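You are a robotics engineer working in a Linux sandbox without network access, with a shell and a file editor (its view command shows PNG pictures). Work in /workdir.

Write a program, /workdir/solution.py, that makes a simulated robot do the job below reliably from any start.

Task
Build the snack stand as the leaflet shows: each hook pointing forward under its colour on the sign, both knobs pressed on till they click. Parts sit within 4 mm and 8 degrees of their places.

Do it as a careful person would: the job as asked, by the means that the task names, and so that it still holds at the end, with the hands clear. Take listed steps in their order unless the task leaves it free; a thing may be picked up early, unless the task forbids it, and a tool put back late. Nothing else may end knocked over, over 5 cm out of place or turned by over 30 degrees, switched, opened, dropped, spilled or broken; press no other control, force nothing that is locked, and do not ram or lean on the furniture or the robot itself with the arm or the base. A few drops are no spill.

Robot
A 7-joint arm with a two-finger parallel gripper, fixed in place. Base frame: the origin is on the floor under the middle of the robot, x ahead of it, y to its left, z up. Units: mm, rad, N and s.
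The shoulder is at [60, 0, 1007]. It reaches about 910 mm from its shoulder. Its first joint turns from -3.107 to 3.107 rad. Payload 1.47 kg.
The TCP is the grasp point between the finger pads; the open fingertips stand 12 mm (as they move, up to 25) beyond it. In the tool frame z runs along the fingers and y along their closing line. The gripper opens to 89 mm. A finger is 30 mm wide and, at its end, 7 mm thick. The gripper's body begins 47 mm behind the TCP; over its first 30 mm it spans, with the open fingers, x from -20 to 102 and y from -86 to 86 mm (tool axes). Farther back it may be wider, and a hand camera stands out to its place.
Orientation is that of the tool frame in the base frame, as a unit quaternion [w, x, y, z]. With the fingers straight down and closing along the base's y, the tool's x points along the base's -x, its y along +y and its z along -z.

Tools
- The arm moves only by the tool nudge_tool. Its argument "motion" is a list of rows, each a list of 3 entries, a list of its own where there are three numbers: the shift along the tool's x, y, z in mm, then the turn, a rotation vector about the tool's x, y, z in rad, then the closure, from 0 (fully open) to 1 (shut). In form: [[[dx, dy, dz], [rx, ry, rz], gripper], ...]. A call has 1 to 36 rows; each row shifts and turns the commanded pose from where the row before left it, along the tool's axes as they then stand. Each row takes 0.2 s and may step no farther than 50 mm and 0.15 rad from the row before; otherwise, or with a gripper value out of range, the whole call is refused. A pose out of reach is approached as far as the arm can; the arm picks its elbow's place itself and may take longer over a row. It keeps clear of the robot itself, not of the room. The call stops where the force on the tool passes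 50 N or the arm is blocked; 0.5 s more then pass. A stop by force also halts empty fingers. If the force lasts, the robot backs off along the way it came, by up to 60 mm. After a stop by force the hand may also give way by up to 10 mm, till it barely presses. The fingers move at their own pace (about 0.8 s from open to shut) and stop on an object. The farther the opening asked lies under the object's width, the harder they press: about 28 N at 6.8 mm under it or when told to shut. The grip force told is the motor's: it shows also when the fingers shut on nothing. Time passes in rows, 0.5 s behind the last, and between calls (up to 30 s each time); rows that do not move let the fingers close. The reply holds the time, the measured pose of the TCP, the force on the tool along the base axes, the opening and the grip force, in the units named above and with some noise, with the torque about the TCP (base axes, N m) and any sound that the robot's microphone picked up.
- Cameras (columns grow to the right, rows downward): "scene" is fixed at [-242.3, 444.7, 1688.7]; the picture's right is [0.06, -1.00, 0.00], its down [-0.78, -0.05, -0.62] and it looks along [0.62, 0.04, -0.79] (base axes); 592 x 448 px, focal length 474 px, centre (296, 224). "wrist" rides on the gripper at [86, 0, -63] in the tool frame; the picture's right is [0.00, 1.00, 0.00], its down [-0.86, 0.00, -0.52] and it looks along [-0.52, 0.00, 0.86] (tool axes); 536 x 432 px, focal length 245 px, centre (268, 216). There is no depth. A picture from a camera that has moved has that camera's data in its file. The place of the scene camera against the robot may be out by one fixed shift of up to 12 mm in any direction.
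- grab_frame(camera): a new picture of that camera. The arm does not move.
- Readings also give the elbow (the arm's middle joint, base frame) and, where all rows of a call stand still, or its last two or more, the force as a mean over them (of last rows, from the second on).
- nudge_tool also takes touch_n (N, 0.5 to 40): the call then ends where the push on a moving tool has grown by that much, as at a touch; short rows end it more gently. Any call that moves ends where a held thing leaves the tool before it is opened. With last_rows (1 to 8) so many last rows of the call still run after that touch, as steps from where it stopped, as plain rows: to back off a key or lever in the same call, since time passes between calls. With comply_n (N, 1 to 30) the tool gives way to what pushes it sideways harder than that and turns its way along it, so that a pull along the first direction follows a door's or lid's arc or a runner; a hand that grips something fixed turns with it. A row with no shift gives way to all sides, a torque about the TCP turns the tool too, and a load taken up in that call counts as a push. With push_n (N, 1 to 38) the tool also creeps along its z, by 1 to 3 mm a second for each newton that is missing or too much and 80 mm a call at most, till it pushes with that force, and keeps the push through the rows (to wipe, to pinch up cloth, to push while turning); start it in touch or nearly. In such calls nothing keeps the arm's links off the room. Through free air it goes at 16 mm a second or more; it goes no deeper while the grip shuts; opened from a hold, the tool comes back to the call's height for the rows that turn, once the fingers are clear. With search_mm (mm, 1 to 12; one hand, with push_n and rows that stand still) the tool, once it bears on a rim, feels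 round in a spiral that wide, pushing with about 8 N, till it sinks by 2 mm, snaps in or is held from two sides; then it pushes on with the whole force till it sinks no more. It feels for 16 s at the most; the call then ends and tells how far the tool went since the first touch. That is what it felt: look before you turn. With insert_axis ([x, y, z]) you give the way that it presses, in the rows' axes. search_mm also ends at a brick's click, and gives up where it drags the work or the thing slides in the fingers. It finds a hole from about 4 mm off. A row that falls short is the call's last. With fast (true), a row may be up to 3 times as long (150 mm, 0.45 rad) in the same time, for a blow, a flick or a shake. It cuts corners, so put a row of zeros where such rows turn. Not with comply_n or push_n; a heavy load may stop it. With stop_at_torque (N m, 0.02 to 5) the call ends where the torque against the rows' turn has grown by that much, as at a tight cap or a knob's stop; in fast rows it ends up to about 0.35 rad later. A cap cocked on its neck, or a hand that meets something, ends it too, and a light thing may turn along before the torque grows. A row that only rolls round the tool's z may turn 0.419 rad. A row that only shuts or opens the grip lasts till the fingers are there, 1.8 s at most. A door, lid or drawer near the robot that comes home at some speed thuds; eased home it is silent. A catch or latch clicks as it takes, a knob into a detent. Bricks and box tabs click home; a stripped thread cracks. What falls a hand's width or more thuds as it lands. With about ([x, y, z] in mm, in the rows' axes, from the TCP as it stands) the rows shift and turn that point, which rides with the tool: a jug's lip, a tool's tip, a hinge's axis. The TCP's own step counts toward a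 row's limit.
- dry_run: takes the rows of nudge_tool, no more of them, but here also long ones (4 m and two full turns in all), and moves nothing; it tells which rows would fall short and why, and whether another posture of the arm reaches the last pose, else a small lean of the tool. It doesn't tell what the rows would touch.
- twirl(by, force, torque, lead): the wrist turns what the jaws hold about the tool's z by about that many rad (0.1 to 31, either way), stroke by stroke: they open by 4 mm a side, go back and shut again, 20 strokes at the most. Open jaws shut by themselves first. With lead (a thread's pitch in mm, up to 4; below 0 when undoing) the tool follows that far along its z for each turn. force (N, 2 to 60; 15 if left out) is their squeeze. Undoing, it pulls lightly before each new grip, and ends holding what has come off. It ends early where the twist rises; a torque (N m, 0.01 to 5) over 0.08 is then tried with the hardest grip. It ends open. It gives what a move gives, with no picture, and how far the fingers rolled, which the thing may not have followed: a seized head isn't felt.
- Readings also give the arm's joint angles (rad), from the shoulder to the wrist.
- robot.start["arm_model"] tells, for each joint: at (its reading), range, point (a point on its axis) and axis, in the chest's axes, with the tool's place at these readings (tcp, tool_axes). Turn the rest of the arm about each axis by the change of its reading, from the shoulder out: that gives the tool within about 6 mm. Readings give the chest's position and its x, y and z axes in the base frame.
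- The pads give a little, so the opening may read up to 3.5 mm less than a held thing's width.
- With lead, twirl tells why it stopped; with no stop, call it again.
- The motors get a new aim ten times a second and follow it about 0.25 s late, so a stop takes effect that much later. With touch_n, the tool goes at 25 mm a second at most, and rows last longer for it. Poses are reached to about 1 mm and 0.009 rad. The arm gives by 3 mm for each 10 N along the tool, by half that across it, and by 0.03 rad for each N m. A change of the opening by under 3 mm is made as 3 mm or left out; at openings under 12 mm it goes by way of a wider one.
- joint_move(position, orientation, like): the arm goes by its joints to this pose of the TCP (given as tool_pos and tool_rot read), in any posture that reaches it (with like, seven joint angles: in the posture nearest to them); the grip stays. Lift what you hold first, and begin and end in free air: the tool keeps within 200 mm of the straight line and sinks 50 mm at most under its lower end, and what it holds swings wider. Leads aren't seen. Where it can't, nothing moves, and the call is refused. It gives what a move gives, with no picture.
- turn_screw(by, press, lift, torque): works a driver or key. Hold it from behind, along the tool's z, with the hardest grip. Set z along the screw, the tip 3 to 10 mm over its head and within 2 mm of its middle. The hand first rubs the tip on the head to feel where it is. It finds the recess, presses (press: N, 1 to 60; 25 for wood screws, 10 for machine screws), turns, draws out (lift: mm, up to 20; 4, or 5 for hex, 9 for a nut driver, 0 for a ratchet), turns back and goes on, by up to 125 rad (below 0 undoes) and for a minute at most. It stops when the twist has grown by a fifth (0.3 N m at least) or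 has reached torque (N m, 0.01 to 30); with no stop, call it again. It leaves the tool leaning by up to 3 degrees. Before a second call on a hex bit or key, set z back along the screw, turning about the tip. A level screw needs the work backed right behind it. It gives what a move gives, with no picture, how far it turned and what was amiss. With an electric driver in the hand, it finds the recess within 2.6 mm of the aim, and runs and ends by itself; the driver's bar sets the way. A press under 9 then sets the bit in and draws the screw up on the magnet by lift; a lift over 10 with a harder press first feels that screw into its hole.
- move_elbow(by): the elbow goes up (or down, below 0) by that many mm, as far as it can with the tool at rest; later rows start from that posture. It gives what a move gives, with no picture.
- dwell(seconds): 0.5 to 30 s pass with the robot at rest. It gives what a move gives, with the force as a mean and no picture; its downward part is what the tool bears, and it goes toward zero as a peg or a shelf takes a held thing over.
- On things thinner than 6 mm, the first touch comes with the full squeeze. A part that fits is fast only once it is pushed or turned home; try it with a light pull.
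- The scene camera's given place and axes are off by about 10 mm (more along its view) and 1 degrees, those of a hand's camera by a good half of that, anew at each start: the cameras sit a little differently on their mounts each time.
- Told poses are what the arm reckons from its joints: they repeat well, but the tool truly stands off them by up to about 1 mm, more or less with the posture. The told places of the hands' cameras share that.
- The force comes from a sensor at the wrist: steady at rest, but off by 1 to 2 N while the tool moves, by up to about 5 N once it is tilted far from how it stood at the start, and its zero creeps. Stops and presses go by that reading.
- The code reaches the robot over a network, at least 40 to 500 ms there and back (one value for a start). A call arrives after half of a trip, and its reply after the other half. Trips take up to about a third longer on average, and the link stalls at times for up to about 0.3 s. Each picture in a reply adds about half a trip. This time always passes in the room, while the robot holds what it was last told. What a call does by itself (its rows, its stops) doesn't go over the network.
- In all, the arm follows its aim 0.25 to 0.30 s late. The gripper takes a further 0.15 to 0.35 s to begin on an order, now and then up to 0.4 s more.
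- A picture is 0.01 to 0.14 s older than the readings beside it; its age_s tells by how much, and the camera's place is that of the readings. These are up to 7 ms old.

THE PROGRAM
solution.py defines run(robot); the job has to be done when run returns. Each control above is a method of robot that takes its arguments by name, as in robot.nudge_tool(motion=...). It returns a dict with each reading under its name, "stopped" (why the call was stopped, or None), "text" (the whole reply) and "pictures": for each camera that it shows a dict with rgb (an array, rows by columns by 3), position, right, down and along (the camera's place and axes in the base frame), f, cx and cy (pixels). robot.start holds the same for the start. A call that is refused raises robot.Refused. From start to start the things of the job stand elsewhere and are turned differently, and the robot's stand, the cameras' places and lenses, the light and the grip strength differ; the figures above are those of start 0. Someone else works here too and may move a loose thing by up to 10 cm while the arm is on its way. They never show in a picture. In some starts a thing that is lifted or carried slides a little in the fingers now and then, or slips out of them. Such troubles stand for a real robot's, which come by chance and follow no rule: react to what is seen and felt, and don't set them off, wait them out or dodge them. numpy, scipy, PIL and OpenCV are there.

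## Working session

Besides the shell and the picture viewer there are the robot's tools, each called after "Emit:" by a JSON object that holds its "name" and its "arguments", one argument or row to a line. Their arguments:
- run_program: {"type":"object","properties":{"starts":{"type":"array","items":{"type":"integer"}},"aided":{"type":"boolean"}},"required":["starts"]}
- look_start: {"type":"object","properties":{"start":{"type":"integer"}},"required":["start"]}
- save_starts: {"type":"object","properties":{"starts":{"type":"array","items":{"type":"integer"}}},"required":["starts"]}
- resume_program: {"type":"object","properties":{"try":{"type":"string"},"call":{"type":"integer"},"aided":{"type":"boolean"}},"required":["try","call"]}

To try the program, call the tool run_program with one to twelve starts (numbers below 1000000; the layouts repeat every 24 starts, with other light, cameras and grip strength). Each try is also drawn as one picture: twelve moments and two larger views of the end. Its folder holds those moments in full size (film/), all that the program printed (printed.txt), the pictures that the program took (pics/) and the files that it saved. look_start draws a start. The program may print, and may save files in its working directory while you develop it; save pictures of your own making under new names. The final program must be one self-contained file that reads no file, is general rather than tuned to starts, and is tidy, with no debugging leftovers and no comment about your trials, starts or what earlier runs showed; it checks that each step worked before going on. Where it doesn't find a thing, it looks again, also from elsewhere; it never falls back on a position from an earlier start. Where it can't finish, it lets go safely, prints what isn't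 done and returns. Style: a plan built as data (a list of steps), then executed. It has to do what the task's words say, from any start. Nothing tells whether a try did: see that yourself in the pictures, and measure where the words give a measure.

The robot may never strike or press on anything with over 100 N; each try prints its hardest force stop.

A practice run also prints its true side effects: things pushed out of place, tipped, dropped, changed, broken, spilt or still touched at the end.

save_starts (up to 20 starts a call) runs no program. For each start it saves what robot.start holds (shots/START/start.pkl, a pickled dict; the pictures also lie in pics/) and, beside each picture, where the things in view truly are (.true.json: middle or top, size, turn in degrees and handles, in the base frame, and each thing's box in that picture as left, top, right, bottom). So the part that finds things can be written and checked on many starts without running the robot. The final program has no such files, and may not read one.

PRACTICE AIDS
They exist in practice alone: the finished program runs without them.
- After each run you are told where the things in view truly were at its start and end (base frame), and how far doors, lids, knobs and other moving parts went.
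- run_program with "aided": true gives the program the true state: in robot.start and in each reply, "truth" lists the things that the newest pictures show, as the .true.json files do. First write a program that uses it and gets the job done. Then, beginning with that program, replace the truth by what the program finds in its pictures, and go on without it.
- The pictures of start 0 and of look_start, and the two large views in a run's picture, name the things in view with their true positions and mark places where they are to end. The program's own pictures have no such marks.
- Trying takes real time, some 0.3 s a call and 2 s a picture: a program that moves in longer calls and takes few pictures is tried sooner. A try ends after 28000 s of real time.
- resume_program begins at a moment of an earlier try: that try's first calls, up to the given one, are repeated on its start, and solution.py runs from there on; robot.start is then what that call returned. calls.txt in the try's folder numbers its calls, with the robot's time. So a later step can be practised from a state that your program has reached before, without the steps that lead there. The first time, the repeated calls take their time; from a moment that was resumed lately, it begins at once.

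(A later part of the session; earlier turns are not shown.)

View /workdir/v/m0.png

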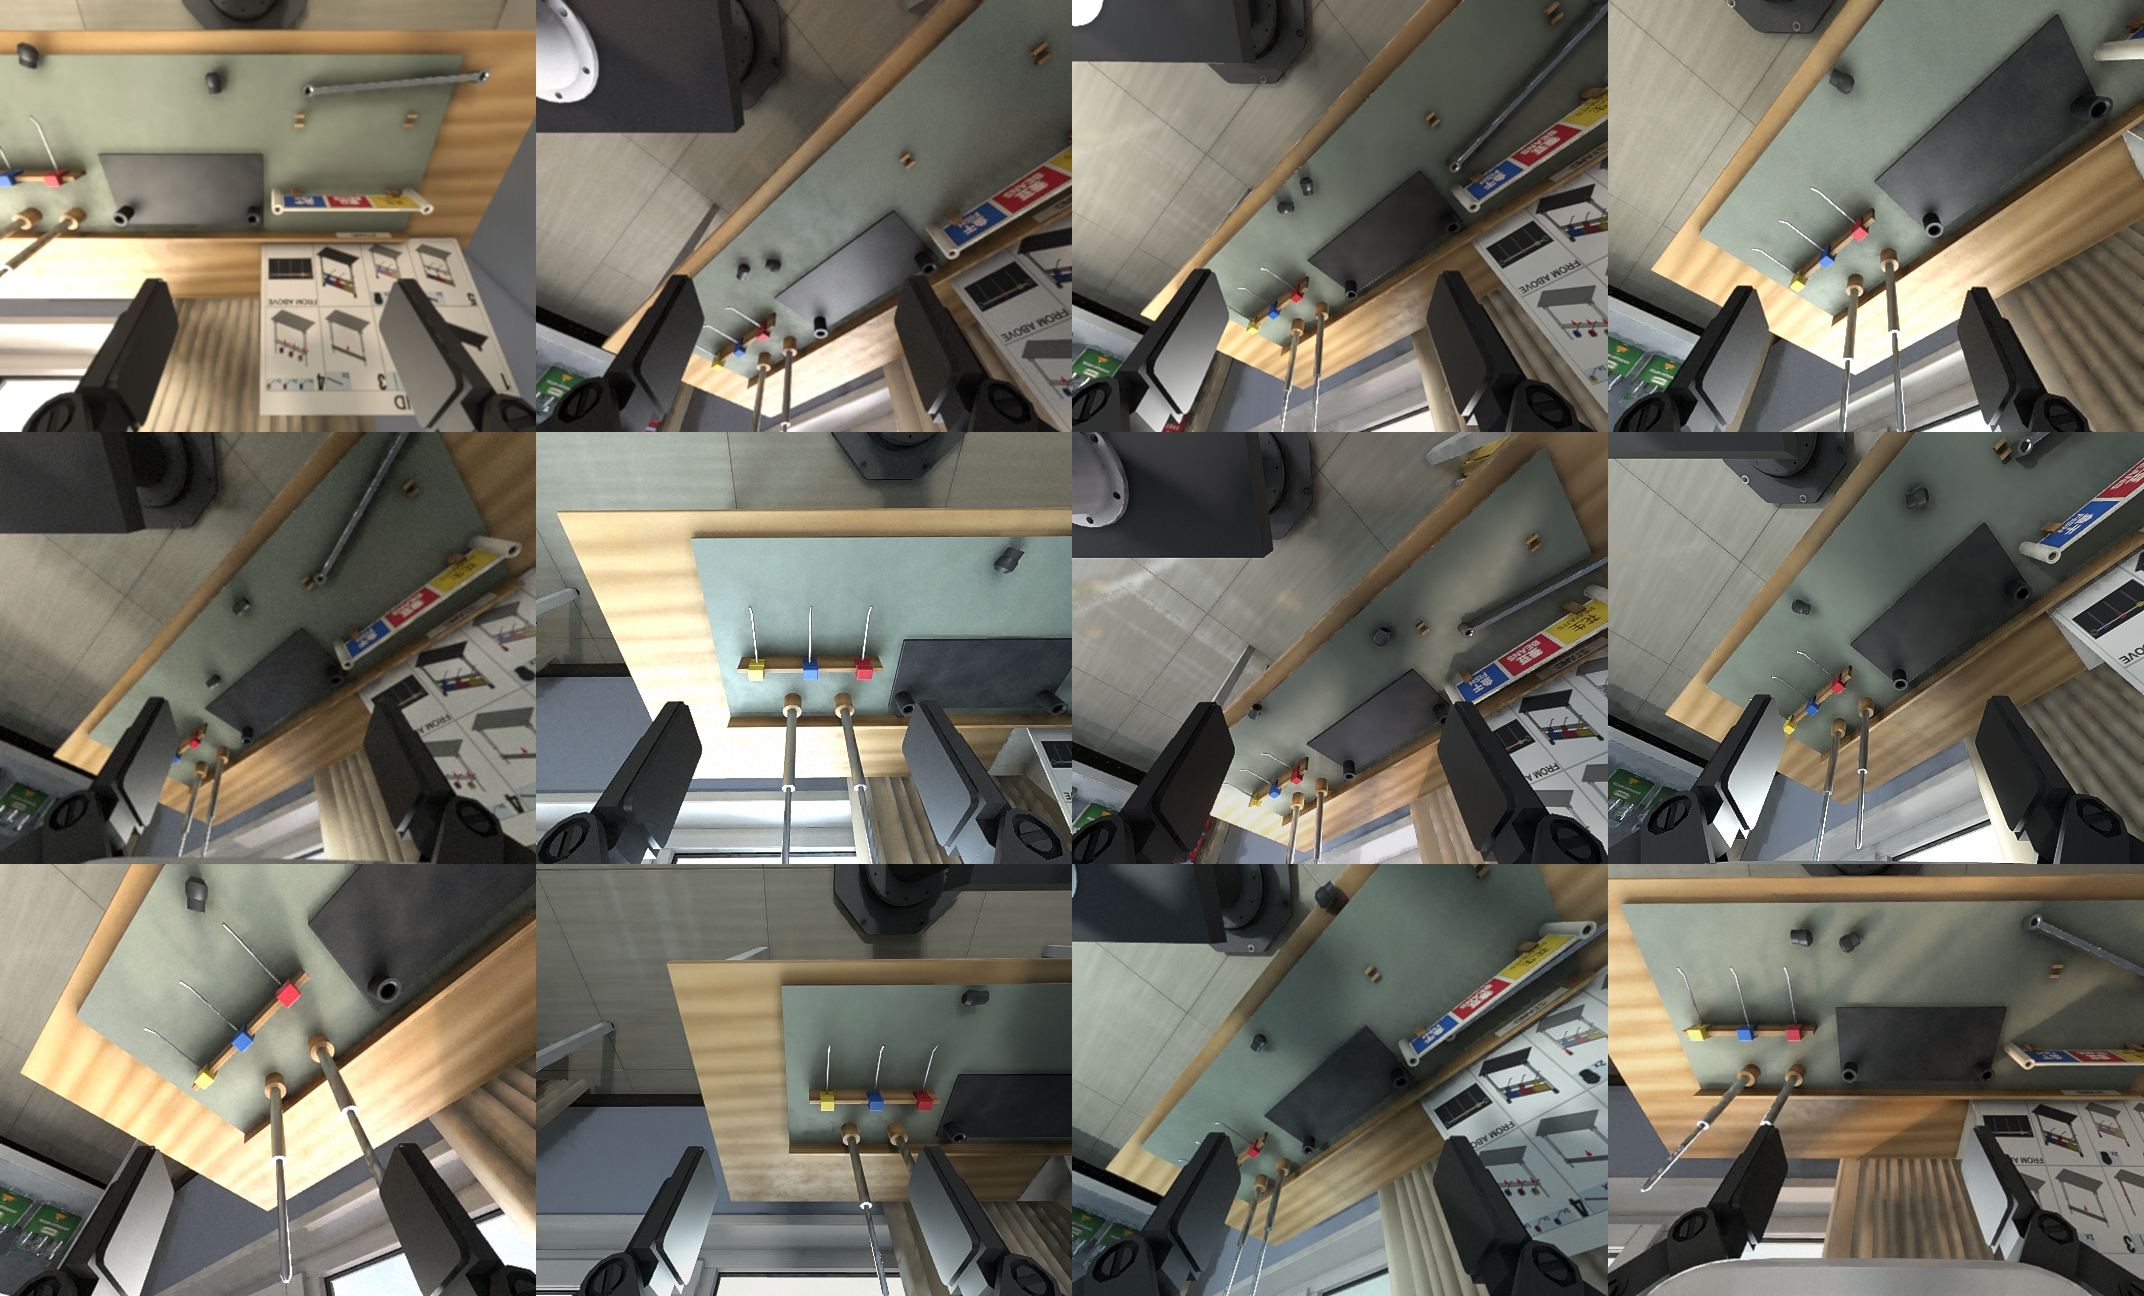

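```bash
mkdir -p /workdir/dev; cd /workdir; cat > dev/base.py <<'EOF'
import math, pickle, time
import numpy as np, cv2
from scipy.spatial.transform import Rotation as Rot

def unit(v):
    v=np.asarray(v,float); return v/np.linalg.norm(v)
def quat2R(q): return Rot.from_quat([q[1],q[2],q[3],q[0]]).as_matrix()
def R2quat(R):
    q=Rot.from_matrix(R).as_quat(); return [float(q[3]),float(q[0]),float(q[1]),float(q[2])]
def rot(axis,a): return Rot.from_rotvec(unit(axis)*a).as_matrix()
DOWN=np.diag([-1.,1,-1])
def tool(head,pitch=0.):
    """head: direction in which the camera looks; pitch: fingers swing from down toward head"""
    return rot([0,0,1],head)@rot([0,1,0],-pitch)@DOWN
class Arm:
    def __init__(s,robot):
        s.r=robot; s.g=0.; s.n=0; s.take(robot.start); s.truth=robot.start.get('truth')
    def take(s,o):
        s.o=o; s.p=np.array(o['tool_pos'],float); s.R=quat2R(o['tool_rot']); return o
    def rows(s,wps,step=40.,turn=.14):
        p,R=s.p,s.R; out=[]
        for P,Q in wps:
            P=np.asarray(P,float)
            rv=Rot.from_matrix(R.T@Q).as_rotvec()
            n=max(1,int(math.ceil(max(np.linalg.norm(P-p)/step,np.linalg.norm(rv)/turn))))
            d=(P-p)/n; dR=Rot.from_rotvec(rv/n).as_matrix()
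            for i in range(n):
                out.append([(R.T@d).tolist(),(rv/n).tolist(),s.g]); R=R@dR
            p,R=P,Q
        return out
    def go(s,P,Q=None,step=40.,turn=.14,**k):
        Q=s.R if Q is None else Q
        rows=s.rows([(P,Q)],step,turn)
        for i in range(0,len(rows),36):
            o=s.take(s.r.nudge_tool(motion=rows[i:i+36],**k))
            if o['stopped']: print('STOP',o['stopped']); break
        e=s.p-P; er=Rot.from_matrix(s.R@Q.T).as_rotvec()
        print('go',np.round(P,1),'err',np.round(e,2),np.round(er,4),'F',o['ft_force'],'q',o['joint angles'],'t',o['time_s'],list(o['pictures']))
        return o
    def grip(s,g):
        s.g=g
        o=s.take(s.r.nudge_tool(motion=[[[0,0,0],[0,0,0],g]])); print('grip',g,o['opening'],o['finger_force'],o['ft_force'],o['moment']); return o
    def snap(s,name,cam='wrist'):
        o=s.r.grab_frame(camera=cam)
        pickle.dump(o,open(name+'.pkl','wb')); return o
    def campose(s,target,dist,Q):
        """tool position so that the camera looks at target from dist"""
        return np.asarray(target,float)-Q@np.array([-.52,0,.855])*dist-Q@np.array([86.,0,-63])
EOF
cat dev/base.py > solution.py; cat >> solution.py <<'EOF'
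def run(robot):
    a=Arm(robot)
    O=np.array([435.,-70,0]); U=np.array([0,-1.,0]); V=np.array([1.,0,0])
    B=lambda u,v,z:O+u*U+v*V+np.array([0,0,z])
    o=a.go(a.p+[0,0,10]); print(o['text']); print(o.keys())
    def view(name,t,d,head,pitch):
        Q=tool(head,pitch); P=a.campose(t,d,Q)
        hi=max(a.p[2],P[2],1060)
        if a.p[2]<hi-5: a.go([a.p[0],a.p[1],hi])
        a.go([P[0],P[1],hi],Q); a.go(P,Q); a.snap(name)
    view('leaf',B(-290,250,880),260,0,.5)
    view('sign',B(-295,60,790),200,0,.2)
    view('signtop',B(-170,60,819),140,0,-.3)
    view('rail',[321,143,771],140,0,-.3)
    view('knob',[311,2,760],135,0,0)
    view('knob2',[311,2,760],135,.9,0)
    view('sock',B(125,110,787),140,0,-.3)
    view('hook',B(290,20,785),140,0,0)
    view('hookside',B(210,0,785),150,-1.3,0.1)
    view('post',B(275,110,890),300,0,.6)
    view('posttop',B(230,110,1000),150,0,.4)
    print(robot.dwell(seconds=1)['text'])
EOF
```

```text
(no output)
```

Emit:
{"name": "run_program", "arguments": {
  "starts": [2],
  "aided": true
}}

```text
start 2: the program ran to its end; ended at 62 s after 45 calls; force stops 0; side effects: none; picture: runs/004_start2/film.png
truly, at the start (base frame, mm): stand post middle [545.0, -300.0, 880.0], turned -90.0 degrees; stand post middle [545.0, -390.0, 880.0], turned -90.0 degrees; packet hook middle [409.0, -440.0, 778.0], turned -90.0 degrees; packet hook middle [409.0, -280.0, 778.0], turned -90.0 degrees; packet hook middle [409.0, -360.0, 778.0], turned -90.0 degrees; hook rail middle [312.0, 268.0, 760.0], turned 94.0 degrees; snack sign middle [495.0, 225.0, 784.0], turned -90.0 degrees; end knob middle [311.0, 2.0, 760.0], turned 5.0 degrees; end knob middle [276.0, -258.0, 760.0], turned 148.0 degrees; grey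 work board middle [435.0, -70.0, 761.0], turned -90.0 degrees; stand foot middle [492.0, -70.0, 768.0], turned -90.0 degrees
truly, at the end (base frame, mm): stand post middle [545.0, -300.0, 880.0], turned -90.0 degrees; stand post middle [545.0, -390.0, 880.0], turned -90.0 degrees; packet hook middle [409.0, -440.0, 778.0], turned -90.0 degrees; packet hook middle [409.0, -280.0, 778.0], turned -90.0 degrees; packet hook middle [409.0, -360.0, 778.0], turned -90.0 degrees; hook rail middle [312.0, 268.0, 760.0], turned 94.0 degrees; snack sign middle [495.0, 225.0, 784.0], turned -90.0 degrees; end knob middle [311.0, 2.0, 760.0], turned 5.0 degrees; end knob middle [276.0, -258.0, 760.0], turned 148.0 degrees; left curtain middle [873.0, -174.0, 1174.0], slid to 644.6 (shut 0.0, open 806.0); stand foot middle [492.0, -70.0, 768.0], turned -90.0 degrees; grey work board middle [435.0, -70.0, 761.0], turned -90.0 degrees
truly, parts that move: left curtain slides from 0 (shut) to 806 (open) mm: 644.6 at the start, 644.6 to 644.6 on the way, 644.6 at the end
.435, 0.805, -1.243, 2.307, -3.046] t 35.9 []
go [ 574.4 -195.   837.3] err [ 0.73  0.4  -0.37] [-0.0023 -0.0009 -0.0017] F [0.1, -0.1, -0.1] q [2.011, -1.438, -1.489, 1.407, -1.363, 1.958, -2.831] t 37.8 []
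go [ 575.1 -194.6 1060. ] err [-0.7 -1.   0.5] [ 0.0017 -0.002  -0.0023] F [0.0, -0.2, -0.5] q [2.304, -1.077, -1.412, 0.817, -1.257, 2.306, -3.037] t 39.9 []
go [ 468.2 -360.  1060. ] err [31.4 49.  -1.2] [0.006 0.088 0.002] F [-0.2, -0.2, -0.3] q [1.881, -1.422, -0.848, 1.292, -1.602, 2.391, -3.063] t 41.4 []
go [ 468.2 -360.   841.7] err [ 7.6 14.  59.3] [-0.004  0.032 -0.008] F [-0.1, -0.1, 0.1] q [1.487, -1.574, -1.204, 1.721, -1.522, 1.963, -3.061] t 43.1 []
go [ 475.8 -346.  1060. ] err [  -1.    -0.3 -110. ] [ 0.0038 -0.002  -0.0101] F [0.0, 0.0, 0.0] q [1.6, -1.637, -1.0, 1.637, -1.604, 2.173, -3.058] t 44.4 []
go [ 435.4 -281.4 1060. ] err [-0.39 -0.91  0.  ] [-0.0043  0.0002  0.0005] F [-0.1, -0.2, -0.2] q [1.555, -1.475, -0.834, 1.777, -1.403, 2.262, -1.592] t 47.0 []
go [ 435.4 -281.4  850.7] err [ 0.61  1.49 -0.42] [ 0.0033 -0.0029  0.0036] F [-0.4, -0.2, 0.0] q [1.274, -1.698, -1.276, 2.166, -1.614, 1.883, -1.587] t 48.9 []
go [ 436.  -279.9 1060. ] err [-0.5 -0.5 -0.2] [0. 0. 0.] F [0.1, 0.0, -0.3] q [1.457, -1.363, -0.929, 1.785, -1.29, 2.122, -1.62] t 51.7 []
go [ 378. -345. 1060.] err [2.43 3.   1.  ] [ 0.0087  0.0154 -0.035 ] F [-0.2, 0.0, -0.1] q [1.311, -2.012, -0.562, 2.128, -1.562, 2.054, -3.06] t 55.4 []
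go [ 378.  -345.  1010.2] err [ 2.03  5.1  42.52] [ 0.0087  0.0154 -0.035 ] F [0.1, 0.1, 0.1] q [1.267, -2.018, -0.606, 2.152, -1.552, 2.018, -3.061] t 56.4 []
go [ 380.  -339.9 1063.2] err [-0.7  -1.3   0.19] [ 0.0005 -0.0019 -0.0019] F [-0.1, -0.1, 0.0] q [1.253, -1.972, -0.609, 2.126, -1.518, 1.998, -3.058] t 58.3 []
go [ 527.  -300.  1063.2] err [0.34 0.1  0.39] [ 0.0051  0.0013 -0.0051] F [0.1, 0.2, 0.1] q [1.55, -1.588, -0.871, 1.765, -1.517, 1.866, -2.96] t 59.8 []
go [ 527.  -300.  1063.2] err [ 0.24  0.1  -0.51] [ 0.0035 -0.0007  0.0028] F [-0.2, -0.1, 0.0] q [1.548, -1.59, -0.871, 1.766, -1.517, 1.864, -2.969] t 60.6 []
time_s: 62.4
tool_pos: [527.2, -299.8, 1062.8]
tool_rot: [0.199, -0.001, 0.98, 0.002]
ft_force: [-0.1, -0.1, -0.1]
mean force: [-0.11, -0.15, -0.11]
moment: [0.0, -0.04, 0.03]
opening: 88.8
finger_force: 0.1
joint angles: [1.548, -1.592, -0.871, 1.766, -1.517, 1.864, -2.969]
elbow: [94.0, -294.0, 1034.8]
chest position: [0.0, 0.2, 1007.0]
chest axes: [[1.0, 0.0, 0.0], [0.0, 1.0, 0.0], [0.0, 0.0, 1.0]]
```

```bash
cd /workdir/runs/004_start2; ls . pics | head -80; head -60 printed.txt | cut -c1-260; cat calls.txt | head -20
```

```text
.:
calls.txt
film
film.png
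hook.pkl
hookside.pkl
knob.pkl
knob2.pkl
leaf.pkl
pics
post.pkl
posttop.pkl
printed.txt
rail.pkl
sign.pkl
signtop.pkl
sock.pkl
solution.py

pics:
000_scene.json
000_scene.png
000_wrist.json
000_wrist.png
004_wrist.json
004_wrist.png
009_wrist.json
009_wrist.png
014_wrist.json
014_wrist.png
019_wrist.json
019_wrist.png
024_wrist.json
024_wrist.png
029_wrist.json
029_wrist.png
034_wrist.json
034_wrist.png
039_wrist.json
039_wrist.png
044_wrist.json
044_wrist.png
049_wrist.json
049_wrist.png
054_wrist.json
054_wrist.png
go [ 378.2   88.6 1127.4] err [-0.2  0.2  0.2] [0. 0. 0.] F [0.0, -0.2, -0.1] q [1.491, -0.78, -0.724, 1.993, -0.496, 1.759, -2.313] t 0.8 []
time_s: 0.8
tool_pos: [378.0, 88.8, 1127.6]
tool_rot: [0.0, 0.001, 1.0, 0.0]
ft_force: [0.0, -0.2, -0.1]
moment: [0.03, 0.0, 0.0]
opening: 88.8
finger_force: 0.1
joint angles: [1.491, -0.78, -0.724, 1.993, -0.496, 1.759, -2.313]
elbow: [79.9, -181.0, 1242.9]
joints allow a turn about the tool's z of: [6.109, -1.571]
chest position: [0.0, 0.2, 1007.0]
chest axes: [[1.0, 0.0, 0.0], [0.0, 1.0, 0.0], [0.0, 0.0, 1.0]]
dict_keys(['stopped', 'text', 'time_s', 'tool_pos', 'tool_rot', 'ft_force', 'moment', 'opening', 'finger_force', 'joint angles', 'elbow', "joints allow a turn about the tool's z of", 'chest position', 'chest axes', 'truth', 'pictures'])
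go [ 565.5  220.  1127.6] err [-0.45 -0.1   0.6 ] [-0.0039  0.0008 -0.001 ] F [0.1, -0.1, 0.3] q [1.826, -0.274, -1.175, 1.826, -0.618, 1.066, -2.321] t 2.7 []
go [565.5 220.  996.2] err [ 0.45  0.5  -1.01] [-0.0039 -0.003  -0.001 ] F [0.0, 0.2, 0.2] q [1.929, -0.126, -1.429, 2.133, -0.595, 0.651, -2.258] t 4.2 []
go [ 565.9  220.5 1060. ] err [-0.5  0.2  0. ] [0.0092 0.0039 0.0044] F [-0.4, 0.1, -0.1] q [1.808, -0.248, -1.227, 2.002, -0.642, 0.867, -2.267] t 5.4 []
go [ 455.9  225.  1060. ] err [ 0.5 -0.7  0.2] [-0.0004 -0.0063  0.004 ] F [0.0, -0.1, 0.1] q [1.747, -0.45, -0.974, 2.032, -0.543, 1.264, -2.21] t 6.7 []
go [455.9 225.  892.3] err [-0.2  -0.3   0.23] [-0.006   0.0036 -0.0006] F [0.0, -0.2, 0.0] q [1.929, -0.225, -1.356, 2.36, -0.51, 0.726, -2.215] t 8.4 []
go [ 455.7  224.7 1060. ] err [-0.3 -0.1  0.8] [ 0.0028 -0.002  -0.0078] F [-0.1, 0.0, 0.3] q [1.735, -0.435, -0.967, 2.025, -0.524, 1.267, -2.211] t 10.2 []
go [ 524.4  100.  1060. ] err [ 0.73  0.5  -1.4 ] [0.0046 0.0053 0.0034] F [0.5, -0.1, -0.5] q [2.414, -0.567, -1.847, 1.398, -0.384, 1.834, -2.606] t 11.8 []
go [524.4 100.  869.3] err [-0.07 -0.9  -0.27] [ 0.     -0.0009  0.    ] F [0.2, -0.2, -0.1] q [2.368, -0.707, -1.962, 1.817, -0.541, 1.374, -2.539] t 13.6 []
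go [ 524.3   99.1 1060. ] err [-0.4  0.6  0.6] [ 0.    -0.004  0.   ] F [0.1, -0.2, -0.1] q [2.396, -0.559, -1.831, 1.41, -0.386, 1.827, -2.601] t 15.4 []
go [ 350.4  143.  1060. ] err [-0.17 -0.1   0.4 ] [-0.0043  0.001  -0.0014] F [0.4, -0.1, 0.3] q [1.534, -0.543, -0.895, 2.035, -0.213, 1.696, -2.381] t 17.1 []
go [350.4 143.  821.3] err [-1.27  0.5  -0.17] [-0.0059  0.0093  0.0009] F [-0.2, -0.1, 0.2] q [1.902, -0.269, -1.511, 2.494, -0.178, 0.96, -2.588] t 19.0 []
go [ 349.1  143.5 1060. ] err [-0.8 -1.3  0.3] [ 0.0099 -0.0122 -0.0015] F [0.0, -0.2, 0.1] q [1.524, -0.555, -0.887, 2.046, -0.213, 1.691, -2.381] t 21.1 []
go [ 326.8    2.  1060. ] err [-0.2 -0.3 -0.2] [0.    0.    0.002] F [0.0, 0.0, -0.2] q [1.164, -1.072, -0.642, 2.342, -0.564, 1.742, -2.431] t 22.5 []
go [326.8   2.  812.4] err [-1.6  -0.5  -0.12] [-0.002  0.006  0.002] F [0.0, -0.2, -0.3] q [1.121, -1.033, -1.264, 2.845, -1.115, 1.148, -2.334] t 24.6 []
go [ 325.2    1.5 1060. ] err [-0.4 -0.1  1.1] [ 0.    -0.006  0.   ] F [0.2, -0.2, -0.1] q [1.157, -1.07, -0.635, 2.344, -0.559, 1.745, -2.435] t 26.8 []
go [ 320.8   14.4 1060. ] err [ 0.38 -0.18 -1.  ] [-0.0027  0.0009  0.0023] F [0.1, -0.1, 0.0] q [1.602, -1.36, -0.674, 2.309, -0.738, 2.012, -2.976] t 28.9 []
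go [320.8  14.4 812.4] err [-1.22  1.12 -0.12] [ 0.0001  0.0045 -0.0004] F [-0.2, -0.2, 0.2] q [1.349, -1.717, -1.347, 2.824, -1.4, 1.784, -3.007] t 31.1 []
go [ 319.6   15.5 1060. ] err [ 0.5 -1.   0.8] [-0.0009 -0.0027  0.    ] F [0.0, -0.2, 0.0] q [1.74, -1.457, -0.649, 2.286, -0.78, 2.122, -2.864] t 33.4 []
go [ 574.4 -195.  1060. ] err [-0.87 -1.8  -1.2 ] [ 0.0034  0.0053 -0.0046] F [0.1, -0.4, -0.3] q [2.309, -1.072, -1.435, 0.805, -1.243, 2.307, -3.046] t 35.9 []
go [ 574.4 -195.   837.3] err [ 0.73  0.4  -0.37] [-0.0023 -0.0009 -0.0017] F [0.1, -0.1, -0.1] q [2.011, -1.438, -1.489, 1.407, -1.363, 1.958, -2.831] t 37.8 []
go [ 575.1 -194.6 1060. ] err [-0.7 -1.   0.5] [ 0.0017 -0.002  -0.0023] F [0.0, -0.2, -0.5] q [2.304, -1.077, -1.412, 0.817, -1.257, 2.306, -3.037] t 39.9 []
go [ 468.2 -360.  1060. ] err [31.4 49.  -1.2] [0.006 0.088 0.002] F [-0.2, -0.2, -0.3] q [1.881, -1.422, -0.848, 1.292, -1.602, 2.391, -3.063] t 41.4 []
go [ 468.2 -360.   841.7] err [ 7.6 14.  59.3] [-0.004  0.032 -0.008] F [-0.1, -0.1, 0.1] q [1.487, -1.574, -1.204, 1.721, -1.522, 1.963, -3.061] t 43.1 []
go [ 475.8 -346.  1060. ] err [  -1.    -0.3 -110. ] [ 0.0038 -0.002  -0.0101] F [0.0, 0.0, 0.0] q [1.6, -1.637, -1.0, 1.637, -1.604, 2.173, -3.058] t 44.4 []
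go [ 435.4 -281.4 1060. ] err [-0.39 -0.91  0.  ] [-0.0043  0.0002  0.0005] F [-0.1, -0.2, -0.2] q [1.555, -1.475, -0.834, 1.777, -1.403, 2.262, -1.592] t 47.0 []
go [ 435.4 -281.4  850.7] err [ 0.61  1.49 -0.42] [ 0.0033 -0.0029  0.0036] F [-0.4, -0.2, 0.0] q [1.274, -1.698, -1.276, 2.166, -1.614, 1.883, -1.587] t 48.9 []
go [ 436.  -279.9 1060. ] err [-0.5 -0.5 -0.2] [0. 0. 0.] F [0.1, 0.0, -0.3] q [1.457, -1.363, -0.929, 1.785, -1.29, 2.122, -1.62] t 51.7 []
go [ 378. -345. 1060.] err [2.43 3.   1.  ] [ 0.0087  0.0154 -0.035 ] F [-0.2, 0.0, -0.1] q [1.311, -2.012, -0.562, 2.128, -1.562, 2.054, -3.06] t 55.4 []
go [ 378.  -345.  1010.2] err [ 2.03  5.1  42.52] [ 0.0087  0.0154 -0.035 ] F [0.1, 0.1, 0.1] q [1.267, -2.018, -0.606, 2.152, -1.552, 2.018, -3.061] t 56.4 []
go [ 380.  -339.9 1063.2] err [-0.7  -1.3   0.19] [ 0.0005 -0.0019 -0.0019] F [-0.1, -0.1, 0.0] q [1.253, -1.972, -0.609, 2.126, -1.518, 1.998, -3.058] t 58.3 []
go [ 527.  -300.  1063.2] err [0.34 0.1  0.39] [ 0.0051  0.0013 -0.0051] F [0.1, 0.2, 0.1] q [1.55, -1.588, -0.871, 1.765, -1.517, 1.866, -2.96] t 59.8 []
go [ 527.  -300.  1063.2] err [ 0.24  0.1  -0.51] [ 0.0035 -0.0007  0.0028] F [-0.2, -0.1, 0.0] q [1.548, -1.59, -0.871, 1.766, -1.517, 1.864, -2.969] t 60.6 []
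time_s: 62.4
tool_pos: [527.2, -299.8, 1062.8]
tool_rot: [0.199, -0.001, 0.98, 0.002]
ft_force: [-0.1, -0.1, -0.1]
mean force: [-0.11, -0.15, -0.11]
moment: [0.0, -0.04, 0.03]
opening: 88.8
finger_force: 0.1
joint angles: [1.548, -1.592, -0.871, 1.766, -1.517, 1.864, -2.969]
elbow: [94.0, -294.0, 1034.8]
chest position: [0.0, 0.2, 1007.0]
chest axes: [[1.0, 0.0, 0.0], [0.0, 1.0, 0.0], [0.0, 0.0, 1.0]]
1 0.8 s nudge_tool
2 2.7 s nudge_tool
3 4.2 s nudge_tool
4 4.3 s grab_frame
5 5.4 s nudge_tool
6 6.7 s nudge_tool
7 8.4 s nudge_tool
8 8.5 s grab_frame
9 10.2 s nudge_tool
10 11.8 s nudge_tool
11 13.6 s nudge_tool
12 13.7 s grab_frame
13 15.4 s nudge_tool
14 17.1 s nudge_tool
15 19.0 s nudge_tool
16 19.1 s grab_frame
17 21.1 s nudge_tool
18 22.5 s nudge_tool
19 24.6 s nudge_tool
20 24.7 s grab_frame
```

```bash
cd /workdir; cat > dev/mont.py <<'EOF'
import sys,pickle,cv2,numpy as np
def load(f):
    if f.endswith('.pkl'):
        o=pickle.load(open(f,'rb')); p=o['pictures']; p=p.get('wrist') or p.get('scene'); return np.ascontiguousarray(p['rgb'][:,:,::-1])
    return cv2.imread(f)
def mont(ims,out,cols=3,scale=1.):
    ims=[cv2.resize(i,None,fx=scale,fy=scale,interpolation=cv2.INTER_CUBIC if scale>1 else cv2.INTER_AREA) for i in ims]
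    h=max(i.shape[0] for i in ims); w=max(i.shape[1] for i in ims)
    rows=(len(ims)+cols-1)//cols
    M=np.zeros((rows*h,cols*w,3),np.uint8)
    for k,i in enumerate(ims): M[k//cols*h:k//cols*h+i.shape[0],k%cols*w:k%cols*w+i.shape[1]]=i
    cv2.imwrite(out,M)
if __name__=='__main__':
    cols=int(sys.argv[1]); sc=float(sys.argv[2]); ims=[]
    for f in sys.argv[3:]:
        im=load(f); cv2.putText(im,f.split('/')[-1][:30],(4,14),0,.5,(0,255,255),1); ims.append(im)
    mont(ims,'/workdir/v/m.png',cols,sc)
EOF
cd runs/004_start2; python3 ../../dev/mont.py 3 1.2 leaf.pkl sign.pkl signtop.pkl rail.pkl knob.pkl knob2.pkl sock.pkl hook.pkl hookside.pkl post.pkl posttop.pkl
```

```text
(no output)
```

View /workdir/v/m.png

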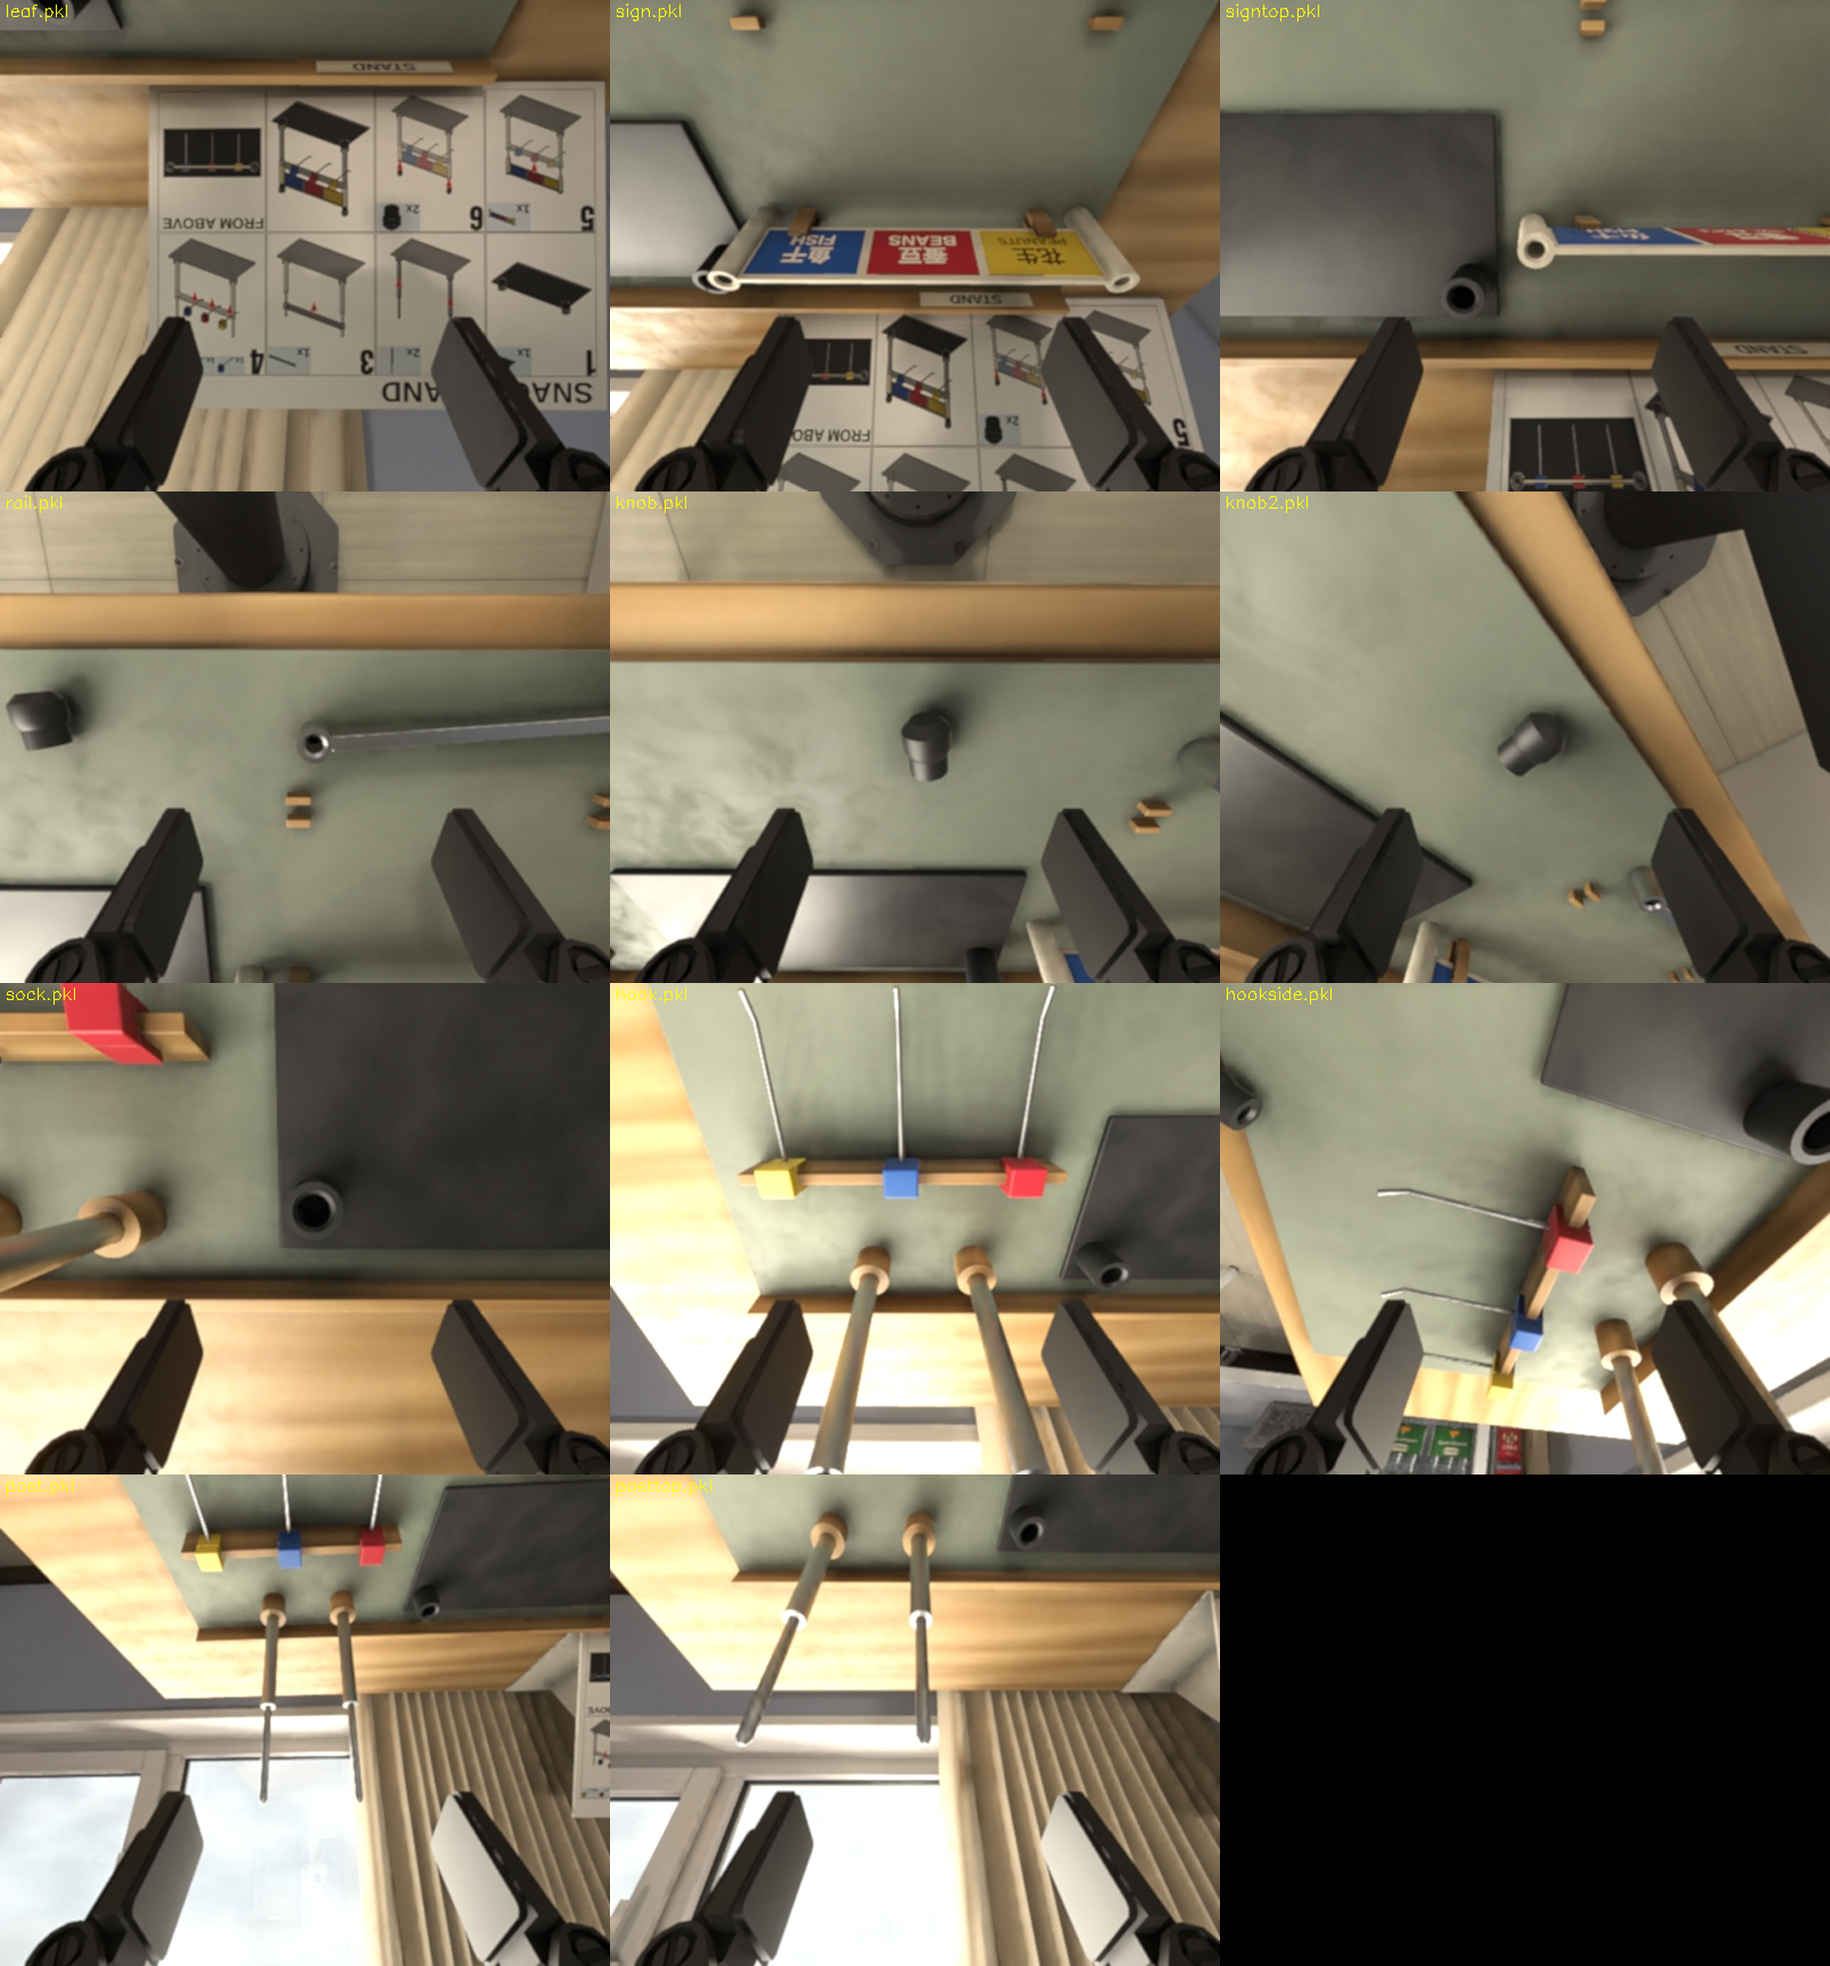

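```bash
cd /workdir/runs/004_start2; python3 -c "
import sys; sys.path.insert(0,'/workdir/dev')
from mont import *
l=load('leaf.pkl')[70:340,130:536][::-1,::-1]
a=cv2.resize(l,None,fx=3.6,fy=3.6,interpolation=cv2.INTER_CUBIC)
def crop(f,x,y,r=40,s=4.5):
    c=load(f)[max(0,y-r):y+r,max(0,x-r):x+r]; c=(255*(c/255.)**.6).astype(np.uint8); return cv2.resize(c,(365,365),interpolation=cv2.INTER_CUBIC)
b=np.hstack([crop('knob.pkl',279,222),crop('knob2.pkl',275,222),crop('rail.pkl',40,200),crop('hookside.pkl',20,105,25)])
c=np.hstack([crop('rail.pkl',280,220,30),crop('signtop.pkl',280,214,30),crop('sock.pkl',276,197,30),crop('posttop.pkl',275,215,30)])
w=min(a.shape[1],b.shape[1])
cv2.imwrite('/workdir/v/a.png',np.vstack([a[:,:w],b[:,:w],c[:,:w]]))
"
```

```text
(no output)
```

View /workdir/v/a.png

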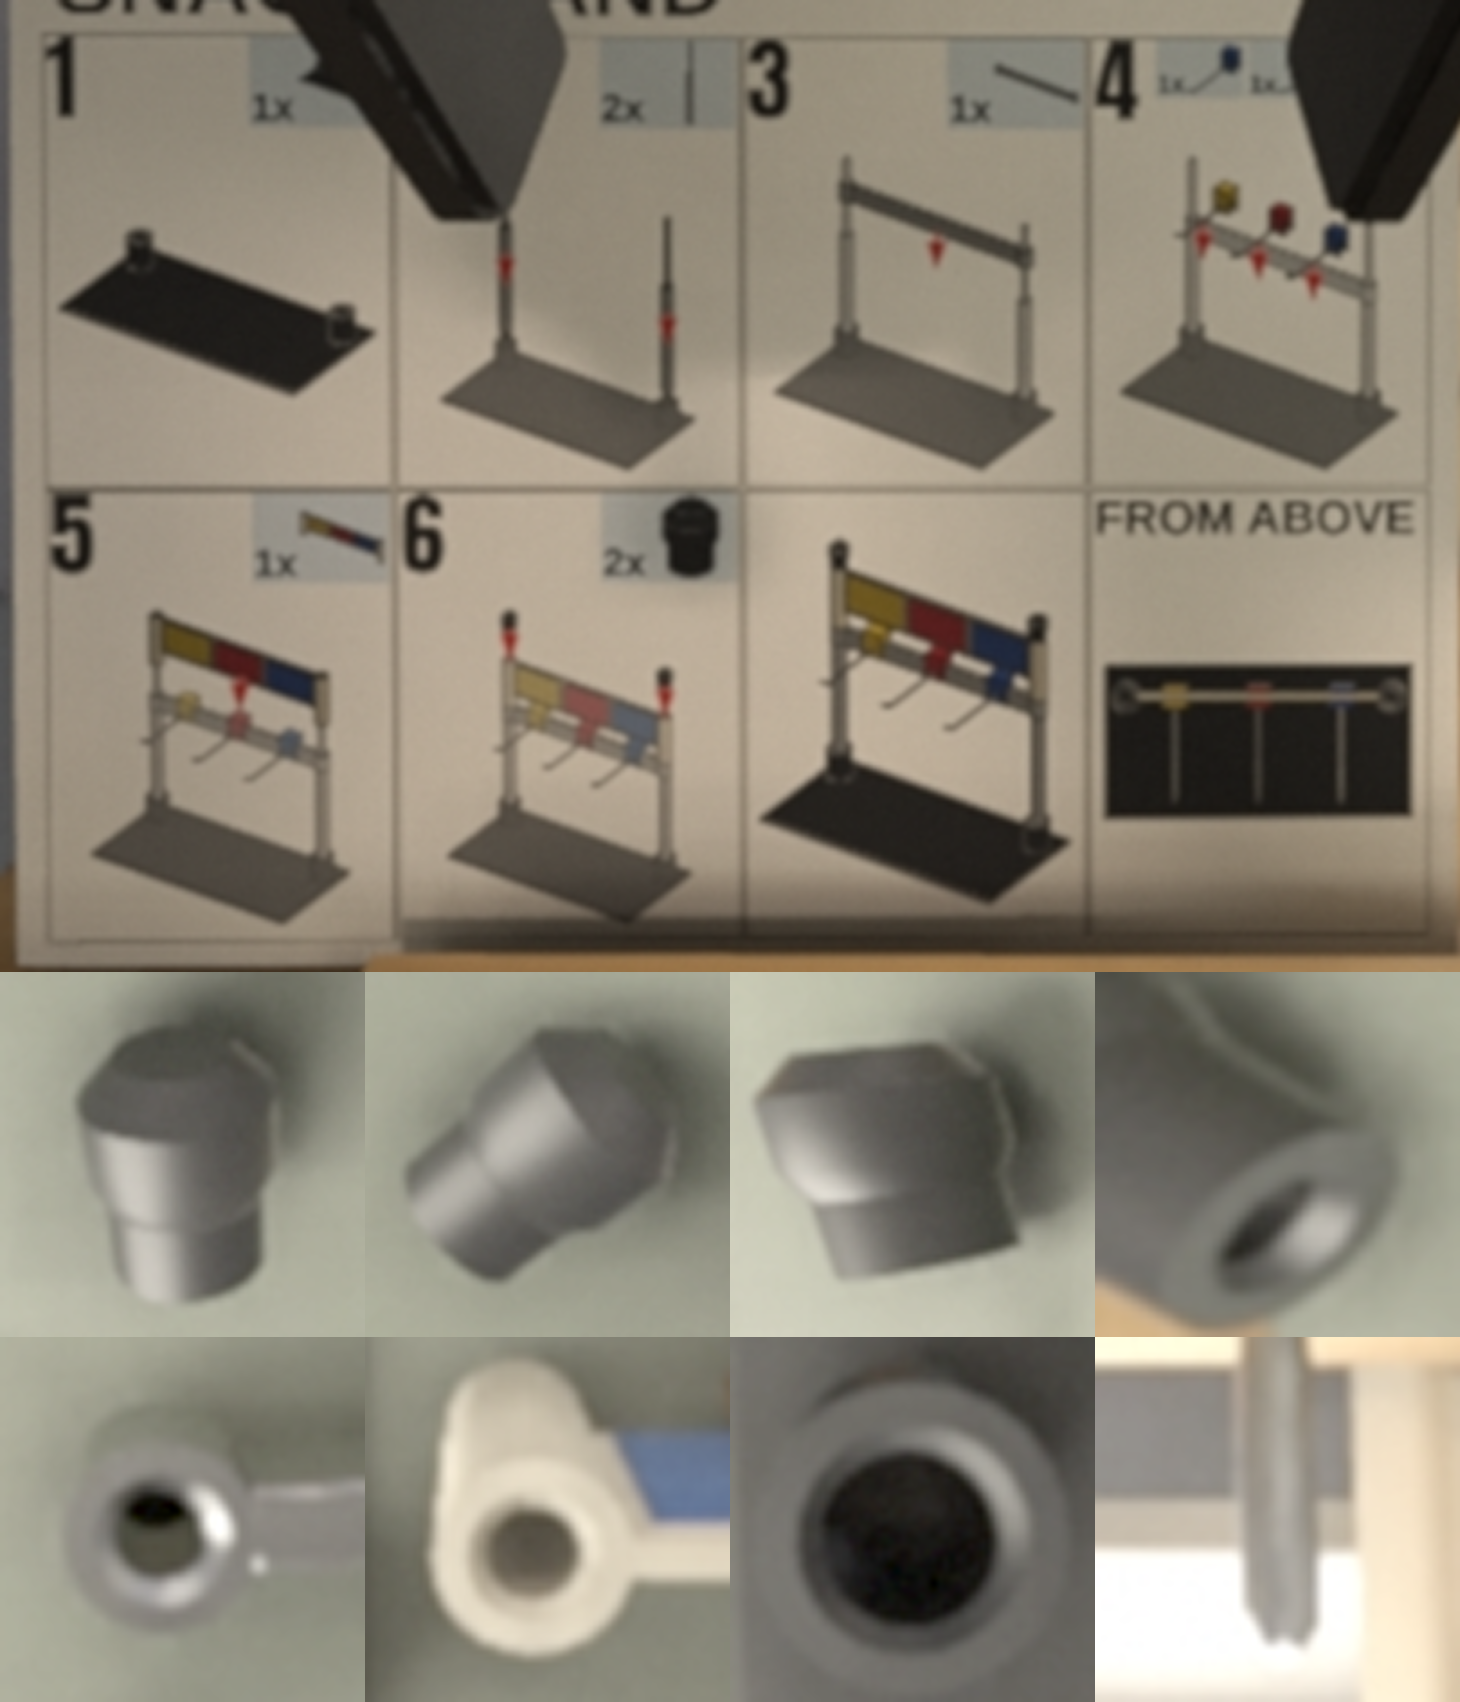

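```bash
cd /workdir
cat dev/base.py > solution.py; cat >> solution.py <<'EOF'
def run(robot):
    a=Arm(robot)
    s=.5**.5
    O=np.array([392.4,434.9,0]); U=np.array([s,-s,0]); V=np.array([s,s,0])
    B=lambda u,v,z:O+u*U+v*V+np.array([0,0,z])
    H=math.pi/4
    a.go([a.p[0],a.p[1],1120])
    P=B(0,-150,1100); Q=tool(H+math.pi,-.3)
    o=a.take(robot.joint_move(position=P.tolist(),orientation=R2quat(Q),like=[.8,-.3,0,2,0,1.3,0])); print(o['text'])
    for i in range(4): a.go(P,Q)
    print('zero rows')
    for i in range(2):
        o=a.take(robot.nudge_tool(motion=[[[0,0,0],[0,0,0],0]])); print(o['tool_pos'],o['tool_rot'])
    for i in range(6):
        o=a.take(robot.nudge_tool(motion=[[[0.3,0,0],[0,0,0.002],0]])); print(o['tool_pos'],o['tool_rot'])
    Q=tool(H+math.pi/2,0)
    a.go(B(0,0,1045),Q)
    for v in (60,80,90,100,105,110,115):
        a.go(B(0,v,1045),Q); a.go(B(0,v,1045),Q)
    print(a.o['text'])
    Q2=rot(U,.06)@Q
    for i in range(3): a.go(B(0,110,1045),Q2)
    a.go(B(0,110,950),Q); a.go(B(0,110,950),Q)
    a.go(B(0,-50,1100),Q)
    # gripper close to the scene camera
    sc=robot.start['pictures']['scene']
    P=sc['position']+sc['along']*560+sc['right']*60
    z=unit(sc['down']); x=-unit(sc['along']); y=np.cross(z,x); x=np.cross(y,z)
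    print(P)
    for nm,Q in (('f',tool(math.pi,-0.0)),):
        P=np.array([150,430,1230.])
        a.go(P,tool(math.pi*.75,0)); a.go(P,tool(math.pi,0))
        x=unit(sc['position']-P)*-1; y=unit(np.cross([0,0,-1],x)); z=np.cross(x,y)
        Q=np.array([x,y,z]).T
        a.go(P,Q)
        for g in (0,.5,.7,.9,1):
            a.grip(g); a.snap(f'gs{g}','scene'); a.snap(f'gw{g}')
        a.grip(.7)
        a.go(P,Q@rot([0,0,1],1.57)); a.snap('gside','scene')
EOF
```

```text
(no output)
```

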